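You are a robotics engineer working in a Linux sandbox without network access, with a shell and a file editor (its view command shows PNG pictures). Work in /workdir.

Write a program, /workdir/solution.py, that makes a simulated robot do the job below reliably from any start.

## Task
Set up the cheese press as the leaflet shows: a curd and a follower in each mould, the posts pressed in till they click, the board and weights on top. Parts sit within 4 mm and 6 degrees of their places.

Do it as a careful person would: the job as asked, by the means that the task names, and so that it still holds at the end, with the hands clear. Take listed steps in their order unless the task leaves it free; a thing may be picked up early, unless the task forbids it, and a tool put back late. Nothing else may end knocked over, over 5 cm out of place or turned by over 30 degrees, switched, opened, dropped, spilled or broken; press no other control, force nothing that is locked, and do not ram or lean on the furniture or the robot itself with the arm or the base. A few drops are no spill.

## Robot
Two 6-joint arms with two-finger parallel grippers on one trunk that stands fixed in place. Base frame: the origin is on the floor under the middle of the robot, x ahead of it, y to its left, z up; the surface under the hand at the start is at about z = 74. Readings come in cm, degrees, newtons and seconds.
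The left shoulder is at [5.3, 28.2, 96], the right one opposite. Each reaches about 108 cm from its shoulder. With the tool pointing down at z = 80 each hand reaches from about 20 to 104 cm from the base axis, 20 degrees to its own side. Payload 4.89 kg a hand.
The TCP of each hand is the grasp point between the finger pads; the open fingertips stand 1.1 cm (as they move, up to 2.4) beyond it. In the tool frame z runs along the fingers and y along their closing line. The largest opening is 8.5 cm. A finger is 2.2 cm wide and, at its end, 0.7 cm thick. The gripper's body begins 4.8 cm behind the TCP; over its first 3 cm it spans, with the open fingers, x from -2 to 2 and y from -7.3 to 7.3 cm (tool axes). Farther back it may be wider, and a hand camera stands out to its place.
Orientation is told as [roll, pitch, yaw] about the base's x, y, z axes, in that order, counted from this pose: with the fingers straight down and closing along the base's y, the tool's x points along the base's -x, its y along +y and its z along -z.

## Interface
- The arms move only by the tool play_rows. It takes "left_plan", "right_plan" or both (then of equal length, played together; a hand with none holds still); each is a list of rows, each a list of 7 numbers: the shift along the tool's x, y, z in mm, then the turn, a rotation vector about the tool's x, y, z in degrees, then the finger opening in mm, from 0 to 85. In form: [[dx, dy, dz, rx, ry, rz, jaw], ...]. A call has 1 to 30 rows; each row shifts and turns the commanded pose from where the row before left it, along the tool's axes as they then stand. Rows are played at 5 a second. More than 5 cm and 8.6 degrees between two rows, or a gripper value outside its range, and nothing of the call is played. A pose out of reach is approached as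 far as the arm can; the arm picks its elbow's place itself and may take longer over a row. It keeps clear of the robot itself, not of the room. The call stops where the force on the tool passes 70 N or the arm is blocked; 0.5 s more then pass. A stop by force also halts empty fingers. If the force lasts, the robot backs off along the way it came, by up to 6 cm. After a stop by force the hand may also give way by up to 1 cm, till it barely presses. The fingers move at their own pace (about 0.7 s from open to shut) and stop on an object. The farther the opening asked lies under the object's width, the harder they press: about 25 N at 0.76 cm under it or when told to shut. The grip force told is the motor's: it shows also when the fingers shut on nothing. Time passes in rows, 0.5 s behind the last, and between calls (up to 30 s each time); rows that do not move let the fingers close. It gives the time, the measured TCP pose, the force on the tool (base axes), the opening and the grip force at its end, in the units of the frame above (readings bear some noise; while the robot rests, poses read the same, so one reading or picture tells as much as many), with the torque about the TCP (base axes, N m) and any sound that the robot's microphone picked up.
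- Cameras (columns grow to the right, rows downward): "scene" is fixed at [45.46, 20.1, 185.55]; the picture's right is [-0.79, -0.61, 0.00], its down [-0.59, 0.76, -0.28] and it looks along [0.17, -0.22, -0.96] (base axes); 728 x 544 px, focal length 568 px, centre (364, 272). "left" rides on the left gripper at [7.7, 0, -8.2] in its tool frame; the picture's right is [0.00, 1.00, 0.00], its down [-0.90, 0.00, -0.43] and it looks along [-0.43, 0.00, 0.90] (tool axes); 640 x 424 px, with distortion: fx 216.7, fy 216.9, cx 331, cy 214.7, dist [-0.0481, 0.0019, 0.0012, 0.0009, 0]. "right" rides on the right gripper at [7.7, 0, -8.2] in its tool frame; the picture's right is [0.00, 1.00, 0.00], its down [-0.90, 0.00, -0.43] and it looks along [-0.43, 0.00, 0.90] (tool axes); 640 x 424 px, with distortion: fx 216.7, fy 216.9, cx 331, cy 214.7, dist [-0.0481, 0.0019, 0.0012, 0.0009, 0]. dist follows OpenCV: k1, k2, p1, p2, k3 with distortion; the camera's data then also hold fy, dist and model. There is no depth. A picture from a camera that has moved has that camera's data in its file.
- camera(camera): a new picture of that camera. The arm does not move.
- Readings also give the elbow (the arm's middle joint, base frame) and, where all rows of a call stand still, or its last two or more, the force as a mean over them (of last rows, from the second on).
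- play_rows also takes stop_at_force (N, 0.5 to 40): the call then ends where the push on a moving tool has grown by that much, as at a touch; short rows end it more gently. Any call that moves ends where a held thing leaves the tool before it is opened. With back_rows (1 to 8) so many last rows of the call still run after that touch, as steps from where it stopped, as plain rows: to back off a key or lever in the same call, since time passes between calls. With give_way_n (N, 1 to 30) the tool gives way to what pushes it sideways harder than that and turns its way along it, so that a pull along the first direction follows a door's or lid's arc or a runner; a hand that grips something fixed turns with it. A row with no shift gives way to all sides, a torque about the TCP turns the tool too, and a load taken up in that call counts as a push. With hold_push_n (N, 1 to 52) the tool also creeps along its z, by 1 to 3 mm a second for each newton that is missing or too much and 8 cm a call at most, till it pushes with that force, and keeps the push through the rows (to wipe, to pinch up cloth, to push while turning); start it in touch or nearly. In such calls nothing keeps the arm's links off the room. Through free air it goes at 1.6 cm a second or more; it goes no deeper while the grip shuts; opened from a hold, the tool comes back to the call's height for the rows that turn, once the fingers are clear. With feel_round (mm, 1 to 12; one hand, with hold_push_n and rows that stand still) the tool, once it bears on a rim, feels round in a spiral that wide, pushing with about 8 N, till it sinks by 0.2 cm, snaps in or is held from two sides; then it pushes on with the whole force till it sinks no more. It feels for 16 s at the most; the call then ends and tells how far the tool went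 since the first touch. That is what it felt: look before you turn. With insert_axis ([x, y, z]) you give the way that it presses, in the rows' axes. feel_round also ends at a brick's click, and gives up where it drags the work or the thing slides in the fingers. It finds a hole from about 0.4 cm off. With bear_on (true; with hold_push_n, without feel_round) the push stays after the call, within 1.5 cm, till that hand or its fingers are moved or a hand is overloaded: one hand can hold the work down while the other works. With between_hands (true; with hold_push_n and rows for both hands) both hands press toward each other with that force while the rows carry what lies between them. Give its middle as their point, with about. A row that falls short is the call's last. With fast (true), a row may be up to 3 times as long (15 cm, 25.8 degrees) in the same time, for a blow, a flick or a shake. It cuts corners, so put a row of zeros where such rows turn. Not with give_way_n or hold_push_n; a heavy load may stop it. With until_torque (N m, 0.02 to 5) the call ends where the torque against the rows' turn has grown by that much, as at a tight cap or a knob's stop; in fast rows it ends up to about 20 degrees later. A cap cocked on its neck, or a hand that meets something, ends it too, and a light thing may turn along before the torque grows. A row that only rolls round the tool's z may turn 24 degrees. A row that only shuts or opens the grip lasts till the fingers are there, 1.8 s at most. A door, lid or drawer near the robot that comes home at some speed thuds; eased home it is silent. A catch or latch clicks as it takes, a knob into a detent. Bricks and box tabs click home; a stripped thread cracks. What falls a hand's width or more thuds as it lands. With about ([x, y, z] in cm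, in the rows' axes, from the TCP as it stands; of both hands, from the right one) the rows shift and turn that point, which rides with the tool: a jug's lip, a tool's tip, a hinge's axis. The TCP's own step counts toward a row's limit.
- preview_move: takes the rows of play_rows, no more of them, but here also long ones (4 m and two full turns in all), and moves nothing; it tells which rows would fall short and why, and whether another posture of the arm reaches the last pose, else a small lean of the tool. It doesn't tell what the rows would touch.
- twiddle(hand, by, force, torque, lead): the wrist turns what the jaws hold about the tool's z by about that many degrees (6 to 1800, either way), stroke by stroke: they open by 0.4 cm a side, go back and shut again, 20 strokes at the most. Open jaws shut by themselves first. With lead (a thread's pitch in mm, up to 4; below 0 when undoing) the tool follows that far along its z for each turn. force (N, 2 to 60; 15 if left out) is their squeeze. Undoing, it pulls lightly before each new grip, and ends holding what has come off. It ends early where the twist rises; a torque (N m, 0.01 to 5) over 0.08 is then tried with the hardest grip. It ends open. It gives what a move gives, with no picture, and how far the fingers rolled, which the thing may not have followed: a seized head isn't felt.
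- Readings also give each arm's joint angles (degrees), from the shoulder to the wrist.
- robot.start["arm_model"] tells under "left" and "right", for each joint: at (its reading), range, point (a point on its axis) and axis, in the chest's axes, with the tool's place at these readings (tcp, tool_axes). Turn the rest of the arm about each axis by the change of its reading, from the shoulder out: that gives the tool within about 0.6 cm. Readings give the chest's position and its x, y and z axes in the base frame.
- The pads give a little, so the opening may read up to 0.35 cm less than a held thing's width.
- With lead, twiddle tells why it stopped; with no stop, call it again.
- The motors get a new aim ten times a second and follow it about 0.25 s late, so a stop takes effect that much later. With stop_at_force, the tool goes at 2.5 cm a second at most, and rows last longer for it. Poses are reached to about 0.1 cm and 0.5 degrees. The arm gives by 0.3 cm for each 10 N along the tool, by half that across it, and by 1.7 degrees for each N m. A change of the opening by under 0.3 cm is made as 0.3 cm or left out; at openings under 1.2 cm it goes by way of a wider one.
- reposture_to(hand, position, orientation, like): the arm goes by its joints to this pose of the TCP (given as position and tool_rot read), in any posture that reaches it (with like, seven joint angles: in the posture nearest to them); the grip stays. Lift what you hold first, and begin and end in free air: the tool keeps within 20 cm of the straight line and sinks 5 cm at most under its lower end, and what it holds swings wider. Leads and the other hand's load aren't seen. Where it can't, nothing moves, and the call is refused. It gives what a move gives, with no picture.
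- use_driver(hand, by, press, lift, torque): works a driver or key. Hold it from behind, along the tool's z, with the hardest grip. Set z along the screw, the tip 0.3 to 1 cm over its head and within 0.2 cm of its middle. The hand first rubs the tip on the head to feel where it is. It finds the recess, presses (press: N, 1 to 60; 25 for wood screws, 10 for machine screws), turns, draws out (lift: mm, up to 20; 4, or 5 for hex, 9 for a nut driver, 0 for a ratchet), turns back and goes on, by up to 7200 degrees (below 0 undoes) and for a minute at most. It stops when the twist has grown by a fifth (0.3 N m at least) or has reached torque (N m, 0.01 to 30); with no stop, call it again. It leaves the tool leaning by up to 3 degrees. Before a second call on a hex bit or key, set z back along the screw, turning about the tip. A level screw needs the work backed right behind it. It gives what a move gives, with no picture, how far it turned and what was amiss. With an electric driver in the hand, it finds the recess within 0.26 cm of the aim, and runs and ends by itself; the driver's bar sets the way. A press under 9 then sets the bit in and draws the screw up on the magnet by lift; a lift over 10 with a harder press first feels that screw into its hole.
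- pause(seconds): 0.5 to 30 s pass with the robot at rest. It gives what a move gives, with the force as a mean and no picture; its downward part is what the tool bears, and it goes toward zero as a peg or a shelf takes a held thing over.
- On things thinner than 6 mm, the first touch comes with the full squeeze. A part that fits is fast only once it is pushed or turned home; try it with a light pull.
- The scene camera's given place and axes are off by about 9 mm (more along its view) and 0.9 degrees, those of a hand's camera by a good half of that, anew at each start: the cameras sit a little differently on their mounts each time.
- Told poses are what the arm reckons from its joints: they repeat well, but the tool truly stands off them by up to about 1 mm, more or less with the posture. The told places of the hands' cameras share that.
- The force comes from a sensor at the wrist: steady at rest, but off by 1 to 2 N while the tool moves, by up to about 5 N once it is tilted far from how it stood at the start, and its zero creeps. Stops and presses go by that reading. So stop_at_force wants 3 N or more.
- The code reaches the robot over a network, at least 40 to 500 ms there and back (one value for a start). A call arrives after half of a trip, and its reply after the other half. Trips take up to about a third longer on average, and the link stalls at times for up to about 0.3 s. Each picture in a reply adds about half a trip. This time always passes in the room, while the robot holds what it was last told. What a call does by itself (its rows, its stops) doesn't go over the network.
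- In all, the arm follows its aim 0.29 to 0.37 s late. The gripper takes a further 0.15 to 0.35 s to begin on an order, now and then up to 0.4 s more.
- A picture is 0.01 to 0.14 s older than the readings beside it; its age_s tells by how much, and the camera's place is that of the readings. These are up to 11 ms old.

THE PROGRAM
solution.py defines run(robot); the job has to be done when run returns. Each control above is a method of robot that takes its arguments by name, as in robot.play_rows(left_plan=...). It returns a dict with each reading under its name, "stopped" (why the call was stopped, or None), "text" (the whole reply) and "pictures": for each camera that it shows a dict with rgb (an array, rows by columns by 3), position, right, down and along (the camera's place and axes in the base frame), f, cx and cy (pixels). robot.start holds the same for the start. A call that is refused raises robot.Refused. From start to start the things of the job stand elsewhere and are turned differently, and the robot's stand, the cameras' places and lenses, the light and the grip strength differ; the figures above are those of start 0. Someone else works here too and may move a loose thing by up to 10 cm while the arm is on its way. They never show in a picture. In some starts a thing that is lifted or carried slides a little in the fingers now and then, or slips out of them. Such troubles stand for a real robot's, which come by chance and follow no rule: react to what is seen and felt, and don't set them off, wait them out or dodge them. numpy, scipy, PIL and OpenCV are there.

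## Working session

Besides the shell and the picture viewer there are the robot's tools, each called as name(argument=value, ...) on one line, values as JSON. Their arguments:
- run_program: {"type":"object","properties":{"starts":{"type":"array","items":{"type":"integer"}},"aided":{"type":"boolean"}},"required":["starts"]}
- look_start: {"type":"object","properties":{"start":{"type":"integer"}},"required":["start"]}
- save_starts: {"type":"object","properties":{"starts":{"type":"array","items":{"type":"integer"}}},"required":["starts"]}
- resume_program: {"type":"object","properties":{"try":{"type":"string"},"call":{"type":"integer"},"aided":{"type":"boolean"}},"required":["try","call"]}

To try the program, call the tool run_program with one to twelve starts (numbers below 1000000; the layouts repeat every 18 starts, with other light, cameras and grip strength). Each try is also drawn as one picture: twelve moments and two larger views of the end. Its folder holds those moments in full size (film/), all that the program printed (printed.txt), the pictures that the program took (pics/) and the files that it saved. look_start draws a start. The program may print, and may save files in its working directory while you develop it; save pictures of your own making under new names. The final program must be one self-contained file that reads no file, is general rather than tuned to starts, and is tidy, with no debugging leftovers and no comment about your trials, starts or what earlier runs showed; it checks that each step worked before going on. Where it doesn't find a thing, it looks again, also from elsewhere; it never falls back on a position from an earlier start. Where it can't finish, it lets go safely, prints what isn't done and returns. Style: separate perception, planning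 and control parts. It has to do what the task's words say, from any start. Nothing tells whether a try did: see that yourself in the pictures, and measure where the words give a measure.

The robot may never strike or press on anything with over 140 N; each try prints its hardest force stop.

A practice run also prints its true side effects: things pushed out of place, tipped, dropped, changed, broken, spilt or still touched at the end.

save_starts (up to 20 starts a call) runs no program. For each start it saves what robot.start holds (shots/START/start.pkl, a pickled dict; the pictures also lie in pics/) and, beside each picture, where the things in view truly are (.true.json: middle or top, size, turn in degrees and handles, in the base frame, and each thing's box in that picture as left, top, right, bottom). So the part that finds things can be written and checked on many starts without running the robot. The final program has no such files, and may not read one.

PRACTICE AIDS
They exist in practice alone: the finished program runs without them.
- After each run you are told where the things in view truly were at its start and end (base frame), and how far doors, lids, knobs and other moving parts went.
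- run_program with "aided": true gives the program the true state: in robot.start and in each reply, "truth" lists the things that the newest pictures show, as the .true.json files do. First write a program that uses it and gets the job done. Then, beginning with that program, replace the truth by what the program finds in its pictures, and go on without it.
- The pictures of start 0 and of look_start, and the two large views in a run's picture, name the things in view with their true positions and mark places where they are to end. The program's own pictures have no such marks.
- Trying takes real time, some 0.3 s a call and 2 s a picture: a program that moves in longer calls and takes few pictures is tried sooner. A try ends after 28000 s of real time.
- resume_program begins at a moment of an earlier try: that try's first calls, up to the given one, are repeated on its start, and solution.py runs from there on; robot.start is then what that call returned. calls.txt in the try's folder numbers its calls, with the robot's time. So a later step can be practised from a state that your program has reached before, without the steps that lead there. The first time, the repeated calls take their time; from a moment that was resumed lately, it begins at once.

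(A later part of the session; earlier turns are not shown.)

```bash
cd /workdir && ./lq 043_start2017 85 140; ls; ls runs 2>/dev/null | tail -5
```

```text
[85] held mould m0.92 at [77.37 -11.75 82.85] t0.2 ERR [-0.03 -0.05 0.05] tilt 1 shift [0. 0.01 -0.01] rot [-0.04 -0.02 -0.]
[86] r adjust/move_to 2 [77.4,-11.7,85.67] [-0.2,0.9,10.6] F [0.1,-0.5,-0.2] w 6.0 21.6 
[87] r sink_to/feel_down/feel_along 9 [77.39,-11.67,83.53] [-0.2,0.9,10.6] F [0.6,-0.6,0.9] w 6.0 21.6 STOP
[88] r put/put/open_to 2 [77.39,-11.67,83.53] [-0.2,0.9,10.6] F [0.5,-0.2,0.6] w 6.88 0.1 
[89] r check/travel 5 [77.4,-11.68,88.87] [-0.2,0.8,10.6] F [0.4,-0.3,-0.5] w 6.88 0.1 
[90] inspect mould m1.00 at [77.35 -11.7 80.7] t0.0 ERR [-0.05 0. 0.] tilt 0
[90] choose right cost 0.4 lean 0 0 yaw 31 56 grip 6.0
[91] r pick/travel 2 [77.42,-11.67,88.96] [-0.2,0.8,10.6] F [0.3,-0.5,-0.7] w 6.88 0.1 
[92] r pick/travel/open_to 2 [77.42,-11.67,88.96] [-0.2,0.8,10.6] F [0.4,-0.4,-0.5] w 7.8 0.1 
[93] r pick/travel 9 [53.69,-3.2,85.62] [0.0,-0.2,31.5] F [1.0,-0.5,-0.2] w 7.8 0.1 
[94] observe mould m1.00 at [53.77 -2.98 77.3] t0.0 ERR [-0.03 0.02 0.] tilt 0
[94] pick right cost 0.3 lean 0 0 yaw 32 56 grip 6.0
[95] r pick/travel 2 [53.8,-2.93,85.44] [0.2,0.2,31.9] F [0.3,-0.4,0.1] w 7.8 0.1 
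[96] r pick/feel_down/feel_along 11 [53.77,-2.91,80.07] [0.2,0.2,31.9] F [0.1,-0.2,0.4] w 7.8 0.1 
[97] observe mould m0.97 at [53.78 -2.96 77.3] t0.0 ERR [-0.02 0.04 0.] tilt 0
[98] r adjust/move_to 2 [53.77,-3.04,80.16] [0.2,0.2,31.9] F [0.2,-0.3,0.2] w 7.8 0.1 
[99] r pick/grasp/open_to 2 [53.79,-3.04,80.16] [0.3,0.2,31.9] F [0.2,-0.5,2.8] w 5.96 16.7 
[100] r fill/pick/grasp 2 [53.79,-3.04,80.16] [0.3,0.2,31.9] F [0.1,-0.3,2.9] w 5.96 16.6 
[101] r rise/move_to 7 [53.74,-2.93,82.08] [0.3,0.2,31.9] F [-0.1,0.2,-0.4] w 5.96 17.1 
[102] r put/travel 16 [60.59,-3.3,89.25] [0.4,0.4,38.5] F [0.2,-0.5,-0.1] w 5.16 0.1 STOP stopped in row 8 (right hand): the held thing left the tool; the co
[105] PRINT Trouble: a move was stopped in row 8 (right hand): the held thing left the tool; the commanded pose is now the measured one.
[112] r rise/move_to 6 [60.6,-3.29,94.27] [0.3,0.3,38.4] F [0.2,-0.5,-0.5] w 5.44 0.1 
[132] fit < best_of mould m0.61 at [78.58 -4.75 76.71] t91.7 ERR [1.18 6.95 -3.99] tilt 0
[132] fit < best_of mould m0.58 at [78.15 -4.74 77.43] t79.8 ERR [0.75 6.96 -3.27] tilt 0
[132] fit < best_of mould m0.35 at [78.26 -5.41 77.84] t117.2 ERR [0.86 6.29 -2.86] tilt 0
[132] fit < best_of mould m0.61 at [78.24 -4.85 77.51] t97.2 ERR [0.84 6.85 -3.19] tilt 0
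[132] fit < best_of mould m0.46 at [78.22 -4.32 77.74] t71.8 ERR [0.82 7.38 -2.96] tilt 0
[132] fit < best_of mould m0.41 at [78.09 -4.36 78.59] t49.8 ERR [0.69 7.34 -2.11] tilt 0
[132] fit < best_of mould m0.50 at [78.13 -4.23 78.35] t124.5 ERR [0.73 7.47 -2.35] tilt 0
[132] fit < best_of mould m0.38 at [78.07 -4.32 78.18] t61.8 ERR [0.67 7.38 -2.52] tilt 0
[132] fit < best_of mould m0.61 at [77.74 -4.46 78.06] t81.7 ERR [0.34 7.24 -2.64] tilt 0
[132] fit < best_of mould m0.46 at [78.36 -4.64 78.32] t64.4 ERR [0.96 7.06 -2.38] tilt 0
[132] fit < best_of mould m0.43 at [78.57 -4.79 77.23] t85.7 ERR [1.17 6.91 -3.47] tilt 0
[132] fit < best_of mould m0.37 at [78.01 -4.53 78.31] t23.2 ERR [0.61 7.17 -2.39] tilt 0
[132] fit < best_of mould m0.18 at [76.06 -0.71 80.81] t5.5 ERR [-1.34 10.99 0.11] tilt 0
[132] fit < best_of mould m0.31 at [77.04 -2.77 78.85] t8.0 ERR [-0.36 8.93 -1.85] tilt 0
[132] fit < best_of mould m0.43 at [78.3 -4.66 77.05] t5.8 ERR [0.9 7.04 -3.65] tilt 0
[132] fit < best_of mould m0.15 at [54.78 -13.91 76.51] t95.8 ERR [-22.62 -2.21 -4.19] tilt 0
[132] fit < best_of mould m0.13 at [54.51 -13.33 76.77] t92.0 ERR [-22.89 -1.63 -3.93] tilt 0
[132] fit < best_of mould m0.14 at [54.49 -13.96 76.62] t97.8 ERR [-22.91 -2.26 -4.08] tilt 0
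[132] fit < best_of mould m0.08 at [54.43 -13.59 77.06] t90.1 ERR [-22.97 -1.89 -3.64] tilt 0
[132] fit < best_of mould m0.21 at [54.32 -13.11 76.64] t95.1 ERR [-23.08 -1.41 -4.06] tilt 0
[132] fit < best_of mould m0.17 at [54.8 -13.01 77.38] t119.5 ERR [-22.6 -1.31 -3.32] tilt 0
[132] fit < best_of mould m0.15 at [54.87 -14.05 76.82] t77.9 ERR [-22.53 -2.35 -3.88] tilt 0
[132] fit < best_of mould m0.15 at [54.01 -13.56 77.12] t95.7 ERR [-23.39 -1.86 -3.58] tilt 0
[132] fit < best_of mould m0.15 at [54.21 -13.15 77.66] t102.9 ERR [-23.19 -1.45 -3.04] tilt 0
[132] fit < best_of mould m0.09 at [54.39 -14.09 77.39] t94.3 ERR [-23.01 -2.39 -3.31] tilt 0
[132] fit < best_of mould m0.18 at [54.36 -13.72 78.3] t134.5 ERR [-23.04 -2.02 -2.4] tilt 0
[132] fit < best_of mould m0.17 at [54.65 -13.22 77.18] t93.7 ERR [-22.75 -1.52 -3.52] tilt 0
[132] fit < best_of mould m0.15 at [54.49 -12.04 79.46] t6.5 ERR [-22.91 -0.34 -1.24] tilt 0
[132] fit < best_of mould m0.15 at [54.79 -12.81 78.55] t3.4 ERR [-22.61 -1.11 -2.15] tilt 0
[132] fit < best_of mould m0.08 at [54.52 -13.58 77.21] t4.3 ERR [-22.88 -1.88 -3.49] tilt 0
[132] fit < best_of mould m0.21 at [58.11 -45.49 78.08] t157.0 ERR [-19.29 -33.79 -2.62] tilt 0
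[132] fit < best_of mould m0.24 at [58.19 -45.31 78.16] t24.2 ERR [-19.21 -33.61 -2.54] tilt 0
[132] fit < best_of mould m0.09 at [58.57 -47.44 77.43] t4.0 ERR [-18.83 -35.74 -3.27] tilt 0
[132] fit < best_of mould m0.23 at [58.29 -47.06 76.96] t98.7 ERR [-19.11 -35.36 -3.74] tilt 0
[132] fit < best_of mould m0.20 at [57.81 -45.71 77.13] t87.5 ERR [-19.59 -34.01 -3.57] tilt 0
[132] fit < best_of mould m0.19 at [57.43 -46.48 76.76] t100.3 ERR [-19.97 -34.78 -3.94] tilt 0
[132] fit < best_of mould m0.15 at [58.21 -45.82 77.84] t17.9 ERR [-19.19 -34.12 -2.86] tilt 0
[132] fit < best_of mould m0.14 at [57.51 -45.94 77.06] t84.4 ERR [-19.89 -34.24 -3.64] tilt 0
[132] fit < best_of mould m0.15 at [58.61 -45.73 77.88] t69.0 ERR [-18.79 -34.03 -2.82] tilt 0
[132] fit < best_of mould m0.14 at [57.89 -46.79 76.96] t97.4 ERR [-19.51 -35.09 -3.74] tilt 0
[132] fit < best_of mould m0.16 at [57.65 -45.28 77.49] t74.5 ERR [-19.75 -33.58 -3.21] tilt 0
[132] fit < best_of mould m0.16 at [58.3 -47.57 77.68] t165.7 ERR [-19.1 -35.87 -3.02] tilt 0
[132] fit < best_of mould m0.13 at [58.99 -45.02 83.79] t3.3 ERR [-18.41 -33.32 3.09] tilt 0
[132] fit < best_of mould m0.19 at [58.47 -45.85 80.24] t4.4 ERR [-18.93 -34.15 -0.46] tilt 0
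[132] fit < best_of mould m0.08 at [58.25 -46.45 77.76] t8.5 ERR [-19.15 -34.75 -2.94] tilt 0
[132] fit < best_of mould m0.14 at [54.15 -17.7 77.76] t19.5 ERR [-23.25 -6. -2.94] tilt 0
[132] fit < best_of mould m0.11 at [56.06 -22.09 76.79] t53.8 ERR [-21.34 -10.39 -3.91] tilt 0
[132] fit < best_of mould m0.20 at [90.75 -59.24 76.33] t30.1 ERR [13.35 -47.54 -4.37] tilt 0
[132] fit < best_of mould m0.11 at [54.49 -17.43 77.18] t53.7 ERR [-22.91 -5.73 -3.52] tilt 0
[132] fit < best_of mould m0.16 at [55.86 -23.12 76.01] t33.9 ERR [-21.54 -11.42 -4.69] tilt 0
[132] fit < best_of mould m0.21 at [91.17 -58.23 77.93] t24.6 ERR [13.77 -46.53 -2.77] tilt 0
[132] fit < best_of mould m0.27 at [54.3 -18.02 77.76] t68.7 ERR [-23.1 -6.32 -2.94] tilt 0
[132] fit < best_of mould m0.11 at [56.4 -22.74 77.27] t46.3 ERR [-21. -11.04 -3.43] tilt 0
[132] fit < best_of mould m0.19 at [93.27 -58.43 77.49] t44.8 ERR [15.87 -46.73 -3.21] tilt 0
[132] fit < best_of mould m0.07 at [53.58 -17.59 77.74] t49.0 ERR [-23.82 -5.89 -2.96] tilt 0
[132] fit < best_of mould m0.11 at [55.23 -23.25 78.48] t22.4 ERR [-22.17 -11.55 -2.22] tilt 0
[132] fit < best_of mould m0.17 at [93.12 -58.13 77.66] t75.4 ERR [15.72 -46.43 -3.04] tilt 0
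[132] fit < best_of mould m0.13 at [55.77 -23.03 78.24] t47.4 ERR [-21.63 -11.33 -2.46] tilt 0
[132] fit < best_of mould m0.16 at [90.92 -56.43 78.43] t12.4 ERR [13.52 -44.73 -2.27] tilt 0
[132] fit < best_of mould m0.16 at [91.25 -58.45 77.42] t57.9 ERR [13.85 -46.75 -3.28] tilt 0
[132] fit < best_of mould m0.07 at [55.25 -21.99 77.04] t33.7 ERR [-22.15 -10.29 -3.66] tilt 0
[132] fit < best_of mould m0.17 at [91.39 -58.48 77.37] t44.1 ERR [13.99 -46.78 -3.33] tilt 0
[132] fit < best_of mould m0.21 at [92.08 -59.83 77.69] t54.5 ERR [14.68 -48.13 -3.01] tilt 0
[132] fit < best_of mould m0.13 at [53.92 -22.69 76.91] t11.7 ERR [-23.48 -10.99 -3.79] tilt 0
[132] fit < best_of mould m0.20 at [91.74 -58.61 78.78] t66.7 ERR [14.34 -46.91 -1.92] tilt 0
[132] fit < best_of mould m0.16 at [92.51 -58.54 77.46] t51.1 ERR [15.11 -46.84 -3.24] tilt 0
[132] fit < best_of mould m0.12 at [54.56 -22.66 76.91] t53.5 ERR [-22.84 -10.96 -3.79] tilt 0
[132] fit < best_of mould m0.16 at [91.41 -57.46 78.14] t87.6 ERR [14.01 -45.76 -2.56] tilt 0
[132] fit < best_of mould m0.19 at [90.59 -57.86 77.87] t19.1 ERR [13.19 -46.16 -2.83] tilt 0
[132] fit < best_of mould m0.16 at [91.2 -57.89 77.17] t19.9 ERR [13.8 -46.19 -3.53] tilt 0
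[132] fit < best_of mould m0.17 at [91.92 -59.31 76.83] t20.7 ERR [14.52 -47.61 -3.87] tilt 0
[132] fit < best_of mould m0.21 at [92.23 -59.93 77.17] t57.0 ERR [14.83 -48.23 -3.53] tilt 0
[132] fit < best_of mould m0.23 at [90.61 -57.93 79.86] t23.0 ERR [13.21 -46.23 -0.84] tilt 0
[132] fit < best_of mould m0.19 at [93.23 -58.96 77.6] t32.6 ERR [15.83 -47.26 -3.1] tilt 0
[132] fit < best_of mould m0.23 at [92.46 -60.21 76.66] t93.6 ERR [15.06 -48.51 -4.04] tilt 0
[132] fit < best_of mould m0.16 at [90.85 -58.29 79.22] t9.5 ERR [13.45 -46.59 -1.48] tilt 0
[132] fit < best_of mould m0.16 at [91.86 -58.49 77.44] t68.7 ERR [14.46 -46.79 -3.26] tilt 0
[132] fit < best_of mould m0.29 at [92.69 -60.37 77.17] t111.8 ERR [15.29 -48.67 -3.53] tilt 0
[132] fit < best_of mould m0.15 at [90.77 -57.77 77.66] t42.2 ERR [13.37 -46.07 -3.04] tilt 0
[132] fit < best_of mould m0.18 at [92.5 -59.18 77.57] t48.6 ERR [15.1 -47.48 -3.13] tilt 0
[132] fit < best_of mould m0.17 at [92.29 -58.98 76.88] t122.8 ERR [14.89 -47.28 -3.82] tilt 0
[132] fit < best_of mould m0.22 at [92.13 -59.47 76.75] t100.8 ERR [14.73 -47.77 -3.95] tilt 0
[132] fit < best_of mould m0.21 at [91.86 -59.6 77.86] t171.2 ERR [14.46 -47.9 -2.84] tilt 0
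[132] fit < best_of mould m0.27 at [92.82 -61.74 76.42] t133.1 ERR [15.42 -50.04 -4.28] tilt 0
[132] fit < best_of mould m0.16 at [91.3 -59.21 76.84] t111.7 ERR [13.9 -47.51 -3.86] tilt 0
[132] fit < best_of mould m0.24 at [92.9 -60.5 77.77] t125.8 ERR [15.5 -48.8 -2.93] tilt 0
[132] fit < best_of mould m0.17 at [92.5 -59.39 76.7] t91.3 ERR [15.1 -47.69 -4.] tilt 0
[132] fit < best_of mould m0.24 at [93.12 -60.04 77.56] t39.1 ERR [15.72 -48.34 -3.14] tilt 0
[132] fit < best_of mould m0.18 at [91.66 -58.8 76.98] t83.0 ERR [14.26 -47.1 -3.72] tilt 0
[132] fit < best_of mould m0.20 at [92.89 -60.86 76.54] t68.5 ERR [15.49 -49.16 -4.16] tilt 0
[132] fit < best_of mould m0.13 at [93.6 -58.03 76.99] t61.8 ERR [16.2 -46.33 -3.71] tilt 0
[132] fit < best_of mould m0.18 at [92.21 -60.63 76.89] t164.4 ERR [14.81 -48.93 -3.81] tilt 0
[132] fit < best_of mould m0.19 at [92.67 -60.81 75.45] t89.6 ERR [15.27 -49.11 -5.25] tilt 0
[132] fit < best_of mould m0.16 at [93.11 -59.54 76.85] t11.9 ERR [15.71 -47.84 -3.85] tilt 0
[132] fit < best_of mould m0.24 at [91.98 -59.85 77.35] t93.9 ERR [14.58 -48.15 -3.35] tilt 0
[132] fit < best_of mould m0.23 at [93.16 -59.96 77.63] t58.7 ERR [15.76 -48.26 -3.07] tilt 0
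[132] fit < best_of mould m0.23 at [93.44 -60.9 77.27] t56.3 ERR [16.04 -49.2 -3.43] tilt 0
[132] fit < best_of mould m0.27 at [93. -60.88 77.72] t105.4 ERR [15.6 -49.18 -2.98] tilt 0
[132] fit < best_of mould m0.22 at [92.53 -60.47 76.97] t66.7 ERR [15.13 -48.77 -3.73] tilt 0
[132] fit < best_of mould m0.21 at [94.04 -60.49 77.36] t28.6 ERR [16.64 -48.79 -3.34] tilt 0
[132] fit < best_of mould m0.27 at [92.31 -60.86 77.97] t124.1 ERR [14.91 -49.16 -2.73] tilt 0
[132] fit < best_of mould m0.25 at [92.91 -60.98 77.75] t53.4 ERR [15.51 -49.28 -2.95] tilt 0
[132] fit < best_of mould m0.21 at [94.64 -60.55 77.04] t36.7 ERR [17.24 -48.85 -3.66] tilt 0
[132] fit < best_of mould m0.21 at [93.13 -59.77 76.63] t142.7 ERR [15.73 -48.07 -4.07] tilt 0
[132] fit < best_of mould m0.21 at [93.56 -60.68 76.77] t142.2 ERR [16.16 -48.98 -3.93] tilt 0
[132] fit < best_of mould m0.18 at [91.62 -59.74 77.87] t100.4 ERR [14.22 -48.04 -2.83] tilt 0
[132] fit < best_of mould m0.34 at [93.44 -61.68 76.89] t135.3 ERR [16.04 -49.98 -3.81] tilt 0
[132] fit < best_of mould m0.18 at [93.03 -59.53 76.64] t130.8 ERR [15.63 -47.83 -4.06] tilt 0
[132] fit < best_of mould m0.17 at [92.36 -59.68 76.68] t63.1 ERR [14.96 -47.98 -4.02] tilt 0
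[132] fit < best_of mould m0.24 at [92.83 -61.48 76.81] t61.5 ERR [15.43 -49.78 -3.89] tilt 0
[132] fit < best_of mould m0.28 at [93.2 -61.07 76.66] t113.3 ERR [15.8 -49.37 -4.04] tilt 0
[132] fit < best_of mould m0.31 at [93.07 -61.15 77.45] t119.7 ERR [15.67 -49.45 -3.25] tilt 0
[132] fit < best_of mould m0.24 at [92.37 -60.21 76.8] t81.6 ERR [14.97 -48.51 -3.9] tilt 0
[132] fit < best_of mould m0.23 at [92.52 -60.48 77.08] t140.6 ERR [15.12 -48.78 -3.62] tilt 0
[132] fit < best_of mould m0.25 at [91.85 -60.24 77.44] t166.9 ERR [14.45 -48.54 -3.26] tilt 0
[132] fit < best_of mould m0.24 at [92.56 -60.52 77.74] t118.2 ERR [15.16 -48.82 -2.96] tilt 0
[132] fit < best_of mould m0.23 at [92.16 -60.69 77.64] t112.3 ERR [14.76 -48.99 -3.06] tilt 0
[132] fit < best_of mould m0.24 at [94.11 -61.29 76.85] t66.4 ERR [16.71 -49.59 -3.85] tilt 0
[132] fit < best_of mould m0.18 at [92.98 -61.16 77.35] t124.0 ERR [15.58 -49.46 -3.35] tilt 0
[132] fit < best_of mould m0.20 at [93.4 -60.88 77.13] t140.1 ERR [16. -49.18 -3.57] tilt 0
[132] fit < best_of mould m0.24 at [93.67 -60.96 77.88] t100.6 ERR [16.27 -49.26 -2.82] tilt 0
[132] fit < best_of mould m0.16 at [92.48 -59.99 76.74] t102.7 ERR [15.08 -48.29 -3.96] tilt 0
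[132] fit < best_of mould m0.26 at [92.54 -60.97 77.45] t87.4 ERR [15.14 -49.27 -3.25] tilt 0
[132] fit < best_of mould m0.40 at [93.3 -62.25 75.81] t88.0 ERR [15.9 -50.55 -4.89] tilt 0
[132] fit < best_of mould m0.21 at [92.92 -59.4 76.91] t30.6 ERR [15.52 -47.7 -3.79] tilt 0
[132] fit < best_of mould m0.21 at [93.53 -60.87 76.95] t103.9 ERR [16.13 -49.17 -3.75] tilt 0
[132] fit < best_of mould m0.29 at [92.94 -61.57 77.82] t80.6 ERR [15.54 -49.87 -2.88] tilt 0
[132] fit < best_of mould m0.27 at [92.86 -61.01 77.57] t74.7 ERR [15.46 -49.31 -3.13] tilt 0
[132] fit < best_of mould m0.25 at [92.48 -61.2 78.02] t78.1 ERR [15.08 -49.5 -2.68] tilt 0
[132] fit < best_of mould m0.26 at [93.54 -60.65 77.01] t134.8 ERR [16.14 -48.95 -3.69] tilt 0
[132] fit < best_of mould m0.28 at [93.01 -61.59 76.66] t108.9 ERR [15.61 -49.89 -4.04] tilt 0
[132] fit < best_of mould m0.20 at [93.99 -60.27 76.37] t129.0 ERR [16.59 -48.57 -4.33] tilt 0
[132] fit < best_of mould m0.38 at [92.31 -60.92 77.74] t145.5 ERR [14.91 -49.22 -2.96] tilt 0
[132] fit < best_of mould m0.22 at [93.12 -60.66 77.29] t51.8 ERR [15.72 -48.96 -3.41] tilt 0
[132] fit < best_of mould m0.20 at [93.42 -61.07 76.58] t100.8 ERR [16.02 -49.37 -4.12] tilt 0
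[132] fit < best_of mould m0.26 at [92.66 -60.49 77.64] t135.1 ERR [15.26 -48.79 -3.06] tilt 0
[132] fit < best_of mould m0.38 at [92.69 -61.05 78.36] t107.2 ERR [15.29 -49.35 -2.34] tilt 0
[132] fit < best_of mould m0.26 at [93.58 -61.97 76.22] t118.4 ERR [16.18 -50.27 -4.48] tilt 0
[132] fit < best_of mould m0.20 at [93.13 -60.95 76.65] t112.5 ERR [15.73 -49.25 -4.05] tilt 0
[132] fit < best_of mould m0.39 at [92.56 -60.9 78.51] t108.3 ERR [15.16 -49.2 -2.19] tilt 0
[132] fit < best_of mould m0.31 at [93.33 -61.47 77.8] t93.6 ERR [15.93 -49.77 -2.9] tilt 0
[132] find_stray < add_stray None
[132] PRINT Trouble: a mould is nowhere to be seen.
[136] l rise/move_to 6 [72.96,49.81,104.76] [-0.1,0.1,18.1] F [-0.6,-0.5,-1.2] w 8.52 0.1 
build.sh
dev
lg
lq
mont.py
pics
runs
shots
solution.py
src
src_v1
start0
tr.py
042_start2022
042_start2030
042_start2048
043_start2017
043_start2030
```

```bash
cd /workdir && cat src/c_planning.py
```

```text
# =============================================================================
# Planning
# =============================================================================

class Arm:
    """What one arm can reach, and where its links then are."""

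    def __init__(self, start, side):
        model = start["arm_model"][side]
        chest = frame(np.array(start["chest axes"]).T, start["chest position"])
        joints, tcp = apply(chest, model["point"]), apply(chest, model["tcp"])
        across = chest[:3, :3] @ model["axis"][1]
        self.side = side
        self.shoulder = joints[0]
        self.upper = norm(np.cross(joints[3] - joints[1], across))
        self.fore = norm(np.cross(joints[4] - joints[3], across))
        self.offset = abs((joints[5] - joints[0]) @ across) * -np.sign(self.shoulder[1])
        tool_axis = (tcp - joints[6]) / norm(tcp - joints[6])
        self.knuckle = norm(np.cross(joints[5] - tcp, tool_axis))
        self.tool_length = (tcp - joints[5]) @ tool_axis
        self.reach = self.upper + self.fore + np.hypot(self.knuckle, self.tool_length)
        self.home = shift(32, 1.5 * self.shoulder[1], TABLE_Z + 32) @ TOOL_DOWN

    def bearing(self, point):
        way = point - self.shoulder
        return np.degrees(np.arctan2(way[1], way[0])
                          - np.arcsin(np.clip(self.offset / norm(way[:2]), -1, 1)))

    def _wrist(self, tool):
        hand = tool[:3, 3] - self.tool_length * tool[:3, 2]
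        across = turn(z=self.bearing(hand))[:3, 1]
        knuckle = np.cross(tool[:3, 2], across)
        knuckle /= norm(knuckle) + 1e-9
        inner = hand - self.knuckle * knuckle
        return hand, inner, inner - self.offset * across, knuckle, across

    def strain(self, tool):
        """Zero for an easy pose, growing towards the arm's limits, infinite beyond them."""
        _, _, wrist, knuckle, across = self._wrist(tool)
        span = norm(wrist - self.shoulder)
        slack = self.upper + self.fore - span
        roll = np.degrees(np.arccos(np.clip(-tool[:3, 0] @ knuckle, -1, 1)))
        if slack < 0.7 or span < 22 or roll > 168 or abs(tool[:3, 2] @ across) > 0.85:
            return np.inf
        return 2 * ramp(slack, 3, 0.7) + ramp(roll, 150, 168) + roll / 400

    def undersides(self, tool):
        """Points on the lower side of the wrist and the forearm."""
        hand, inner, wrist, _, _ = self._wrist(tool)
        back = (self.shoulder - wrist) / norm(self.shoulder - wrist)
        centres = [hand, inner, (inner + wrist) / 2, wrist, wrist + 8 * back, wrist + 16 * back]
        return (np.array(centres)[:, None] + LINK_BALL).reshape(-1, 3)

    def yaw(self, tool):
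        """The tool's turn about the upright, counted the way the wrist can follow."""
        bearing = self.bearing(tool[:3, 3] - self.tool_length * tool[:3, 2])
        return bearing + wrap(heading(swing(tool[:3, 2], -UP) @ tool) - bearing)


LINK_BALL = np.vstack([circle(6, -1, count=12), circle(4.2, -4.8, count=8), [[0, 0, -6]]])


def tool_pose(position, yaw, axis=-UP):
    return shift(*position) @ swing(-UP, axis / norm(axis)) @ turn(z=yaw) @ TOOL_DOWN


@lru_cache(maxsize=None)
def shape_points(shape):
    return surface_points(shape.solids, 1.5)


@lru_cache(maxsize=None)
def hand_points(width):
    """Points on the fingers, and on the rest of the hand, in the tool frame."""
    solids = gripper_solids(width)
    return surface_points(solids[:2], 0.6), surface_points(solids[2:] + [CAMERA_BODY], 1.4)


class Terrain:
    """The height of everything on the table, as maps with ever wider margins.

    doubt is how far the things may stand from where they are thought to be.
    """
    CELL, LOW, SIZE = 0.2, np.array([10.0, -100.0]), (1000, 700)
    MARGINS = (0.2, 0.6, 1.4, 2.4)

    def __init__(self, things, doubt=0.0):
        height = np.full(self.SIZE, TABLE_Z, np.float32)
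        for thing in things:
            for solid, faces in zip(thing.shape.solids, thing.shape.faces):
                cells = (apply(thing.pose, solid)[:, :2] - self.LOW) / self.CELL
                mask = cv2.fillConvexPoly(np.zeros(self.SIZE, np.uint8),
                                          cv2.convexHull((cells * 8).astype(np.int32)), 1, shift=3)
                planes = faces @ inverse(thing.pose)
                planes = planes[planes[:, 2] > 0.2]
                spots = np.c_[columns, rows] * self.CELL + self.LOW
                top = (-(spots @ planes[:, :2].T + planes[:, 3]) / planes[:, 2]).min(axis=1)
                height[rows, columns] = np.maximum(height[rows, columns], top)
        height = cv2.dilate(height, np.ones((2 * round(doubt / self.CELL) + 1,) * 2))
        sizes = [2 * round(margin / self.CELL) + 1 for margin in self.MARGINS]
        self.maps = [cv2.dilate(height, cv2.getStructuringElement(cv2.MORPH_ELLIPSE, (n, n)))
                     for n in sizes]

    def overlap(self, points, margin):
        """How far points must rise to be clear of everything, with the margin of that rank."""
        cells = np.rint((points[:, :2] - self.LOW) / self.CELL).astype(int)
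        cells = np.clip(cells, 0, np.array(self.SIZE[::-1]) - 1)
        return (self.maps[margin][cells[:, 1], cells[:, 0]] - points[:, 2]).max()


def pose_cost(arm, terrain, tool, width):
    """How awkward it is to come down to this pose from above; infinite if it can't be done."""
    cost = arm.strain(tool) + arm.strain(shift(z=4) @ tool)
    if cost == np.inf or tool[2, 2] > -0.45 or terrain.overlap(arm.undersides(tool), 3) > -1:
        return np.inf
    fingers, body = (apply(tool, points) for points in hand_points(width))
    for margin, penalty in enumerate((np.inf, 3.0, 1.0)):
        if (terrain.overlap(fingers, margin) > -0.1
                or terrain.overlap(body, margin + 1) > -0.3 * (margin + 1)):
            return cost + penalty
    return cost


HEADROOM = 2.5
LOWEST_FLIGHT = TABLE_Z + 7.5       # clears any loose part, wherever it may have been moved


def lift_needed(arm, terrain, tool, points):
    """How far a pose must be raised to move about freely with these points of the tool frame."""
    points = np.vstack([apply(tool, points), arm.undersides(tool)])
    return max(0.0, terrain.overlap(points, 3) + HEADROOM, LOWEST_FLIGHT - points[:, 2].min())


def plan_path(arm, terrain, start, goal, width, load=None):
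    """Up from one pose and across to above another, over all that stands between.

    load is a Thing with its pose in the tool frame. Gives two lists of poses, or None.
    """
    points = [*hand_points(width), hand_points(0.0)[0]]
    if load is not None:
        points.append(apply(load.pose, shape_points(load.shape)))
    points = np.vstack(points)
    way, yaws = goal[:3, 3] - start[:3, 3], (arm.yaw(start), arm.yaw(goal))
    aside = np.cross(UP, way) / (norm(way[:2]) + 1e-9)
    for bend in (0, 6, -6, 12, -12, 20, -20):
        count = 3 + int(max(norm(way) + 2 * abs(bend), abs(yaws[1] - yaws[0]) / 4,
                            20 * norm(goal[:3, 2] - start[:3, 2])) / 1.5)
        shares = np.linspace(0, 1, count)
        poses = [tool_pose(start[:3, 3] + s * way + bend * np.sin(np.pi * s) * aside,
                           yaws[0] + s * (yaws[1] - yaws[0]),
                           start[:3, 2] + s * (goal[:3, 2] - start[:3, 2])) for s in shares]
        lifts = [lift_needed(arm, terrain, pose, points) for pose in poses]
        poses = [shift(z=lift) @ pose for lift, pose in zip(arch(shares, lifts), poses)]
        if all(arm.strain(pose) < np.inf for pose in poses[0 if lifts[0] else 1:]):
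            return [[start, poses[0]], poses]
    return None


def arch(xs, ys):
    """The lowest curve without dips that passes over all the points."""
    kept = []
    for point in zip(xs, ys):
        while len(kept) > 1 and np.interp(kept[-1][0], *zip(kept[-2], point)) >= kept[-1][1]:
            kept.pop()
        kept.append(point)
    return np.interp(xs, *zip(*kept))


@dataclass(frozen=True)
class Grip:
    """A way to hold a part. The fingertips end at the point, in the part's frame."""
    point: tuple
    width: float
    approach: float         # the opening on the way to the part
    release: float          # the opening to let go with
    closing: float = 0.0    # the opening asked for; one near the width spares a soft part
    spins: tuple = tuple(range(0, 360, 15))
    cost: float = 0.0
    cant: float = 0.0       # the hand's lean across a wall, which lets it reach farther

    def tipped(self, thing):
        """The thing as it lies once the shut fingers have turned its wall in line with them."""
        pivot = shift(*self.point)
        return replace(thing, pose=thing.pose @ pivot @ turn(x=-self.cant) @ inverse(pivot))

    def tool(self, spin, pitch):
        """The tool's pose in the part's frame, leaning by pitch about the closing line."""
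        corner = 1.1 * (np.cos(np.radians(pitch)) + abs(np.sin(np.radians(pitch))))
        return (shift(*self.point) @ shift(z=corner) @ turn(z=spin) @ turn(y=pitch) @ TOOL_DOWN
                @ shift(z=1.1 - fingertip(self.width)))


GRIPS = {
    PAN: [Grip((0, PAN_WALL_Y, 0.8), 0.28, 1.6, 1.3, spins=(0, 180)),
          Grip((0, -6.5, 0.25), 2.8, 5.0, 3.8, spins=(90, 270), cost=3),
          *(Grip((0, PAN_WALL_Y, 0.85), 0.28, 1.9, 1.3, spins=(0, 180), cost=8, cant=cant)
            for cant in (12, 22))],
    MOULD: [Grip((0, 0, 4.2), 6.0, 7.8, 6.9, closing=5.4)],
    CURD: [Grip((0, 0, 2.1), 4.9, 7.5, 5.8, closing=4.48)],
    FOLLOWER: [Grip((0, 0, 2.8), 2.6, 5.5, 3.8)],
    POST: [Grip((0, 0, height), 1.6, 3.4, 3.0, cost=cost)
           for height, cost in ((12.8, 0), (9.5, 1), (6.0, 1))],
    BOARD: [Grip((0, 0, BOARD_TOP + 0.3), 1.3, 3.2, 2.6)],
    WEIGHT: [Grip((0, 0, 0.6), 5.5, 7.5, 6.5)],
}
RELAY_GRIPS = {     # only good for laying a part down elsewhere
    POST: [Grip((0, 0, height), 1.6, 2.3, 3.0, spins=(0, 10, 170, 180, 190, 350), cost=4)
           for height in np.linspace(0.4, 14.5, 10)],
    MOULD: [replace(GRIPS[MOULD][0], point=(0, 0, 1.5), cost=4)],
}
PUSH_GAP = 0.8
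PITCHES = (0, 10, 20, 30, 38, 45, 53, 60, 75, 90, 105, 120, 135, 150)


@dataclass
class Transfer:
    """How one arm takes a thing and brings it to a goal."""
    cost: float
    arm: Arm
    thing: Thing
    grip: Grip
    pick: np.ndarray
    place: np.ndarray

    @property
    def load(self):
        return Thing(self.thing.shape, inverse(self.pick) @ self.grip.tipped(self.thing).pose)


def grips(shape, goal):
    return GRIPS[shape] + (RELAY_GRIPS.get(shape, []) if tilt(goal) > 45 else [])


def with_level_side(thing):
    """A round thing's pose, spun about its axis so that its y axis is level."""
    if thing.shape.period or tilt(thing.pose) < 1:
        return thing.pose
    return thing.pose @ turn(z=np.degrees(np.arctan2(thing.pose[2, 1], thing.pose[2, 0])))


def raised_clear(terrain, tool, widths, most):
    """The pose, lifted by at most so much to get the fingertips off what is under them."""
    lift = max(terrain.overlap(apply(tool, hand_points(width)[0]), 0) for width in widths) + 0.2
    return shift(z=np.clip(lift, 0, most)) @ tool


def holds(arm, terrain, thing, grip, pitch, opening, leeway=0.0):
    """The cost, spin and tool pose of each way to hold the thing with this grip and pitch.

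    leeway is how far the fingers may stay above their place where something is in their way.
    """
    lying, pose = 30 < tilt(thing.pose) < 150, with_level_side(thing)
    for spin in grip.spins:
        local = grip.tool(spin, pitch)
        tool = pose @ local
        if abs(tool[2, 1]) > (0.2 if lying and not thing.shape.period else 0.6):
            continue
        tool = raised_clear(terrain, tool, (grip.width, opening), 1.0 if lying else leeway)
        cost = (pose_cost(arm, terrain, tool, opening) + 3 * abs(tool[2, 1])
                + 4 * sum(abs(miss @ tool[:3, 1]) > 0.6 for miss in thing.misses))
        if cost < np.inf and thing.shape.distance(
                apply(local, hand_points(grip.width)[1])).min() > 0.05:
            yield cost, spin, tool


def plan_transfer(tools, thing, goal, terrain):
    """The easiest way to bring a thing to a goal in one go, or None.

    tools gives the present pose of each arm that may do it.
    """
    shape, best = thing.shape, None
    for lean in PITCHES:
        lean_cost = lean / 12 if tilt(thing.pose) < 30 else 0.0
        if lean > 65 + tilt(goal) or (best is not None and best.cost < lean_cost):
            break
        options = []
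        for arm, grip, pitch in product(tools, grips(shape, goal), {lean, -lean}):
            picks = list(holds(arm, terrain, grip.tipped(thing), grip, pitch, grip.approach))
            places = picks and list(holds(arm, terrain, Thing(shape, goal), grip, pitch,
                                          grip.release, leeway=5.0 * (shape is CURD)))
            yaw, yaws = arm.yaw(tools[arm]), [arm.yaw(tool) for _, _, tool in places]
            for pick_cost, pick_spin, pick in picks:
                pick_yaw = arm.yaw(pick)
                for (place_cost, spin, place), place_yaw in zip(places, yaws):
                    if not shape.period or (spin - pick_spin) % shape.period == 0:
                        turning = (abs(pick_yaw - yaw) + abs(place_yaw - pick_yaw)) / 300
                        leaning = lean_cost or 6 * (1 + max(pick[2, 2], place[2, 2]))
                        cost = leaning + grip.cost + pick_cost + place_cost + turning
                        options.append(Transfer(cost, arm, thing, grip, pick, place))
        for option in sorted(options, key=lambda option: option.cost)[:6]:
            if best is not None and best.cost < option.cost:
                break
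            if plan_path(option.arm, terrain, option.pick, option.place, option.grip.width,
                         option.load):
                best = option
                break
    return best


def can_take(arm, terrain, thing):
    ways = product(grips(thing.shape, thing.pose), PITCHES, (1, -1))
    return any(any(holds(arm, terrain, grip.tipped(thing), grip, sign * lean, grip.approach))
               for grip, lean, sign in ways)


def plan_relay(tools, thing, goal, terrain, spots):
    """A good one of the spots at which to set a thing down and take it anew, or None."""
    takers = {arm: tool for arm, tool in tools.items() if can_take(arm, terrain, thing)}
    spots = [spot for spot in spots
             if any(norm(spot[:3, 3] - arm.shoulder) < arm.reach for arm in takers)]
    options = []
    for tried, spot in enumerate(spots[:800]):
        first = plan_transfer(takers, thing, spot, terrain)
        onward = first and plan_transfer(tools, Thing(thing.shape, spot), goal, terrain)
        if onward:
            options.append((first.cost + onward.cost, spot))
        if len(options) == 8 or (options and tried > 200):
            break
    return min(options, key=lambda option: option[0])[1] if options else None


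def hold_cost(arms, terrain, thing):
    """How awkward it is to take a thing from about straight above; infinite if it can't be done."""
    leans = [lean for lean in PITCHES if abs(lean - tilt(thing.pose)) < 35]
    ways = product(arms, grips(thing.shape, thing.pose), leans, (1, -1))
    return min((cost + grip.cost for arm, grip, lean, sign in ways
                for cost, _, _ in holds(arm, terrain, thing, grip, sign * lean, grip.approach)),
               default=np.inf)


def pushers(arms, terrain, thing, course):
    """The cost, arm and tool pose of each way to set shut fingertips down behind a thing."""
    track = shift(*thing.middle[:2], TABLE_Z) @ turn(z=course)
    rear = apply(inverse(track) @ thing.pose, thing.shape.corners)[:, 0].min()
    axes = np.vstack([-UP, circle(0.3, -1, count=8), circle(0.7, -1, count=8)])
    for aside, yaw, axis in product((0, 0.5, -0.5), range(0, 360, 90), axes):
        tool = tool_pose((0, aside, 0), yaw, axis) @ shift(z=-fingertip(0))
        fingers = apply(tool, hand_points(0.0)[0])
        lift = 0.35 - fingers[:, 2].min()
        front = fingers[fingers[:, 2] + lift < 2 * (thing.middle[2] - TABLE_Z), 0].max()
        tool = track @ shift(rear - front - PUSH_GAP, 0, lift) @ tool
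        for arm in arms:
            cost = pose_cost(arm, terrain, tool, 0.0) + 2 * abs(aside) + norm(axis[:2])
            if cost < np.inf:
                yield cost, arm, tool


def slides(thing, ahead, others, table):
    """The thing after each cm that it can slide ahead, perhaps brushing past others."""
    for distance in range(1, 17):
        moved = Thing(thing.shape, shift(*distance * ahead) @ thing.pose)
        surface = apply(moved.pose, shape_points(thing.shape))
        if (inset(table, moved.middle) < min(8, inset(table, thing.middle))
                or any(other.distance(surface).min() < -0.3 - distance / 25 for other in others)):
            return
        yield distance, moved


def plan_shove(arms, thing, others, table):
    """How to push a hemmed-in thing free: the arm, its first pose and its shift; or None."""
    before, after = Terrain([thing, *others]), Terrain(others)
    least, best = np.inf, None
    for angle in range(0, 360, 90 if thing.shape is POST else 30):
        course = heading(with_level_side(thing)) + angle
        ahead, options = turn(z=course)[:3, 0], list(pushers(arms, before, thing, course))
        for distance, moved in slides(thing, ahead, others, table):
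            way = (distance + PUSH_GAP) * ahead
            options = [(cost, arm, tool) for cost, arm, tool in options
                       if pose_cost(arm, after, shift(*way) @ tool, 0.0) < np.inf]
            if not options:
                break
            cost, arm, tool = min(options, key=lambda option: option[0])
            cost += hold_cost(arms, after, moved) + 0.1 * abs(distance - 6)
            if cost < least:
                least, best = cost, (arm, tool, way)
    return best


def plan_press(tools, post, others):
    """The arm and the pose with which shut fingertips rest on top of a post, or None."""
    terrain, top = Terrain(others), apply(post.pose, POST.height * UP)
    options = []
    for arm, spin, lean, sign in product(tools, range(0, 360, 15), PITCHES, (1, -1)):
        corner = 1.0 * sign * (lean > 0)
        tool = (shift(*top) @ turn(z=spin) @ turn(y=sign * lean) @ TOOL_DOWN
                @ shift(corner, 0, -fingertip(0)))
        cost = (pose_cost(arm, terrain, shift(z=0.5) @ tool, 0.0) + lean / 8
                + abs(arm.yaw(tool) - arm.yaw(tools[arm])) / 300
                + norm(tool[:3, 3] - tools[arm][:3, 3]) / 100)
        options.append((cost, arm, tool))
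    cost, arm, tool = min(options, key=lambda option: option[0])
    return (arm, tool) if cost < np.inf else None


LOOKOUT = tool_pose((56, 0, TABLE_Z + 60), 0, np.array([0.12, 0, -1]))     # sees the whole table


def plan_look(arm, terrain, target, height, yaw=0.0, lean=0.0):
    """A pose from which the hand's camera sees the target from about that height above it.

    yaw is counted from the arm's bearing, and the tool leans outwards by lean.
    """
    bearing = arm.bearing(target)
    outward, ahead = turn(z=bearing)[:3, 0], turn(z=bearing + yaw)[:3, 0]
    attitude = tool_pose((0, 0, 0), bearing + yaw, np.tan(np.radians(lean)) * outward - UP)
    for back in range(0, 40, 2):
        eye = target + height * (UP - 0.1 * ahead) - (back + height * lean / 80) * outward
        tool = shift(*(eye - apply(attitude, CAMERA_EYE))) @ attitude
        tool = shift(z=lift_needed(arm, terrain, tool, np.vstack(hand_points(8.5)))) @ tool
        if arm.strain(tool) < 1.8:
            return tool
    return None
```

```bash
cd /workdir && cat src/d_control.py
```

```text
# =============================================================================
# Control
# =============================================================================

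class Trouble(Exception):
    """A step did not go as planned."""


def between(start, end, share):
    position = start[:3, 3] + share * (end[:3, 3] - start[:3, 3])
    return frame((start @ turn(*share * rotation_vector(inverse(start) @ end)))[:3, :3], position)


def paced(poses, pace):
    """Poses along a path, one for each row, that start and end gently."""
    steps = [inverse(a) @ b for a, b in zip(poses, poses[1:])]
    run = np.cumsum([0] + [max(norm(step[:3, 3]) / pace, norm(rotation_vector(step)) / 7.5, 1e-6)
                           for step in steps])
    count = 1 if run[-1] < 0.3 else int(np.ceil(run[-1] + 2))
    speeds = np.minimum(np.minimum(np.arange(count), np.arange(count)[::-1]) + 0.5, 2)
    marks = np.interp(np.cumsum(speeds) / speeds.sum() * run[-1], run, np.arange(len(poses)))
    indices = np.minimum(marks.astype(int), len(steps) - 1)
    return [between(poses[i], poses[i + 1], mark - i) for i, mark in zip(indices, marks)]


class Camera:
    def __init__(self, robot, name):
        self.robot, self.name, self.mount = robot, name, np.eye(4)
        self.first = View(robot.start["pictures"][name], self.mount)

    def look(self):
        picture = self.robot.camera(camera=self.name)["pictures"][self.name]
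        return View(picture, self.mount, self.first.green)


class Hand:
    """Moves one arm and keeps its latest readings."""

    def __init__(self, robot, side):
        self.robot, self.side = robot, side
        self.arm = Arm(robot.start, side)
        self.camera = Camera(robot, side)
        self.load = None        # what it holds, with the pose in the tool frame
        self.clicked = False
        self.opening = self._grasped_width = min(robot.start[f"{side}_gripper_width"], 8.5)
        self._read(robot.start)
        self._camera_to_tool = inverse(self.camera.first.told) @ self.pose

    def _read(self, reply):
        axes = Rotation.from_euler("xyz", reply[f"{self.side}_tool_rot"], degrees=True).as_matrix()
        self.pose = frame(axes, reply[f"{self.side}_position"]) @ TOOL_DOWN
        self.width = reply[f"{self.side}_gripper_width"]
        self.squeeze = reply[f"{self.side}_grasp_force"]
        self.clicked |= any(word in str(reply.get("heard", "")) for word in ("snap", "click"))

    def is_gripping(self, force=0.45):
        """Whether the fingers press on something. A slight force is noisy, so it is averaged."""
        forces = [self.squeeze]
        while np.mean(forces) < force + 0.6 and len(forces) < 4:
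            self._read(self.robot.pause(seconds=0.5))
            forces.append(self.squeeze)
        return np.mean(forces) > force and self.width > 0.14

    def _load_is_lost(self):
        return (self.width < max(self._grasped_width - 0.8, 0.12)
                or (self.width < self.opening + 0.1 and not self.is_gripping()))

    def _play(self, poses, **options):
        """Plays one row for each pose; gives the reason why that was stopped, or None."""
        steps = [inverse(a) @ b for a, b in zip([self.pose] + poses, poses)]
        rows = [[*map(float, 10 * step[:3, 3]), *map(float, rotation_vector(step)),
                 10.0 * self.opening] for step in steps]
        for first in range(0, len(rows), 30):
            plan = {f"{self.side}_plan": rows[first:first + 30]}
            try:
                reply = self.robot.play_rows(**plan, **options)
            except self.robot.Refused as refusal:
                raise Trouble(f"a move was refused: {refusal}") from refusal
            self._read(reply)
            if self.load is not None and self._load_is_lost():
                self.load = None
            if reply["stopped"]:
                return reply["stopped"]
        return None

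    def follow(self, legs, pace=4.5):
        poses = [pose for leg in legs if not np.allclose(leg[0], leg[-1], atol=0.002)
                 for pose in paced(leg, pace)]
        stopped = self._play(poses + poses[-1:])
        if stopped:
            raise Trouble(f"a move was {stopped}")

    def move_to(self, pose, pace=2.0):
        self.follow([[self.pose, pose]], pace)

    def rise(self, height, pace=2.0):
        self.move_to(shift(z=height) @ self.pose, pace)

    def adjust(self, pose, point):
        """Brings a point of the tool frame to its place at that pose; tells if it was close.

        A slight turn is left out, since the arm turns less exactly than it shifts.
        """
        error = apply(pose, point) - apply(self.pose, point)
        slight = norm(rotation_vector(inverse(self.pose) @ pose)) < 0.45
        self.move_to(shift(*error) @ self.pose if slight else pose)
        return slight and norm(error[:2]) < 0.2

    def feel_along(self, way, force, step):
        """Shifts the tool slowly; tells whether something stopped it on the way."""
        shares = np.linspace(0, 1, 2 + int(norm(way) / step))[1:]
        stopped = self._play([shift(*s * way) @ self.pose for s in shares], stop_at_force=force)
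        if stopped and "force" not in stopped:
            raise Trouble(f"a move was {stopped}")
        return bool(stopped)

    def feel_down(self, height, force, step=0.3):
        return self.feel_along(min(height - self.pose[2, 3], 0.0) * UP, force, step)

    def sink_to(self, height):
        """Lowers the tool till it bears, letting guides lead it; tells if that is at the height."""
        for _ in range(5):
            before = self.pose[2, 3]
            self.feel_down(height - 0.3, 6)
            if self.pose[2, 3] < height + 0.3 or self.pose[2, 3] > before - 0.06:
                break
        return self.pose[2, 3] < height + 0.3

    def rub(self, radius):
        """Goes once round a small circle while bearing down lightly."""
        ring = [shift(*point) @ self.pose for point in circle(radius, 0, count=16)]
        self._play([self.pose] + ring + ring[:2] + [self.pose],
                   hold_push_n=5, insert_axis=[*map(float, -self.pose[2, :3])])

    def press(self, force):
        """From a touch, pushes straight down with this force by loading the arm's spring."""
        touch, axis = self.pose, self.pose[:3, 2]
        give = -0.015 * force * (UP + axis[2] * axis)
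        ramp_up = [shift(*share * give) @ touch for share in np.linspace(0, 1, 9)]
        self._play(ramp_up + ramp_up[-1:] * 2 + ramp_up[::-2])

    def open_to(self, opening):
        self.opening, self.load = float(opening), None
        if self._play([self.pose] * 2):
            self._play([self.pose] * 3)

    def grasp(self, thing, grip):
        """Shuts the fingers on a thing, a bit farther after each miss; tells if they have it."""
        self.open_to(max(grip.closing - 0.04 * min(len(thing.misses), 5), 0))
        self._play([self.pose] * 2)
        if self.is_gripping(0.95) and grip.width - 0.8 < self.width < grip.width + 0.35:
            self.load = Thing(thing.shape, inverse(self.pose) @ grip.tipped(thing).pose)
            self._grasped_width = self.width
        return self.load is not None

    def look(self):
        view = self.camera.look()
        view.tool = self.pose = view.told @ self._camera_to_tool
        view.gripper = [Thing(gripper_shape(round(self.width, 1)), view.tool)]
        return view
```

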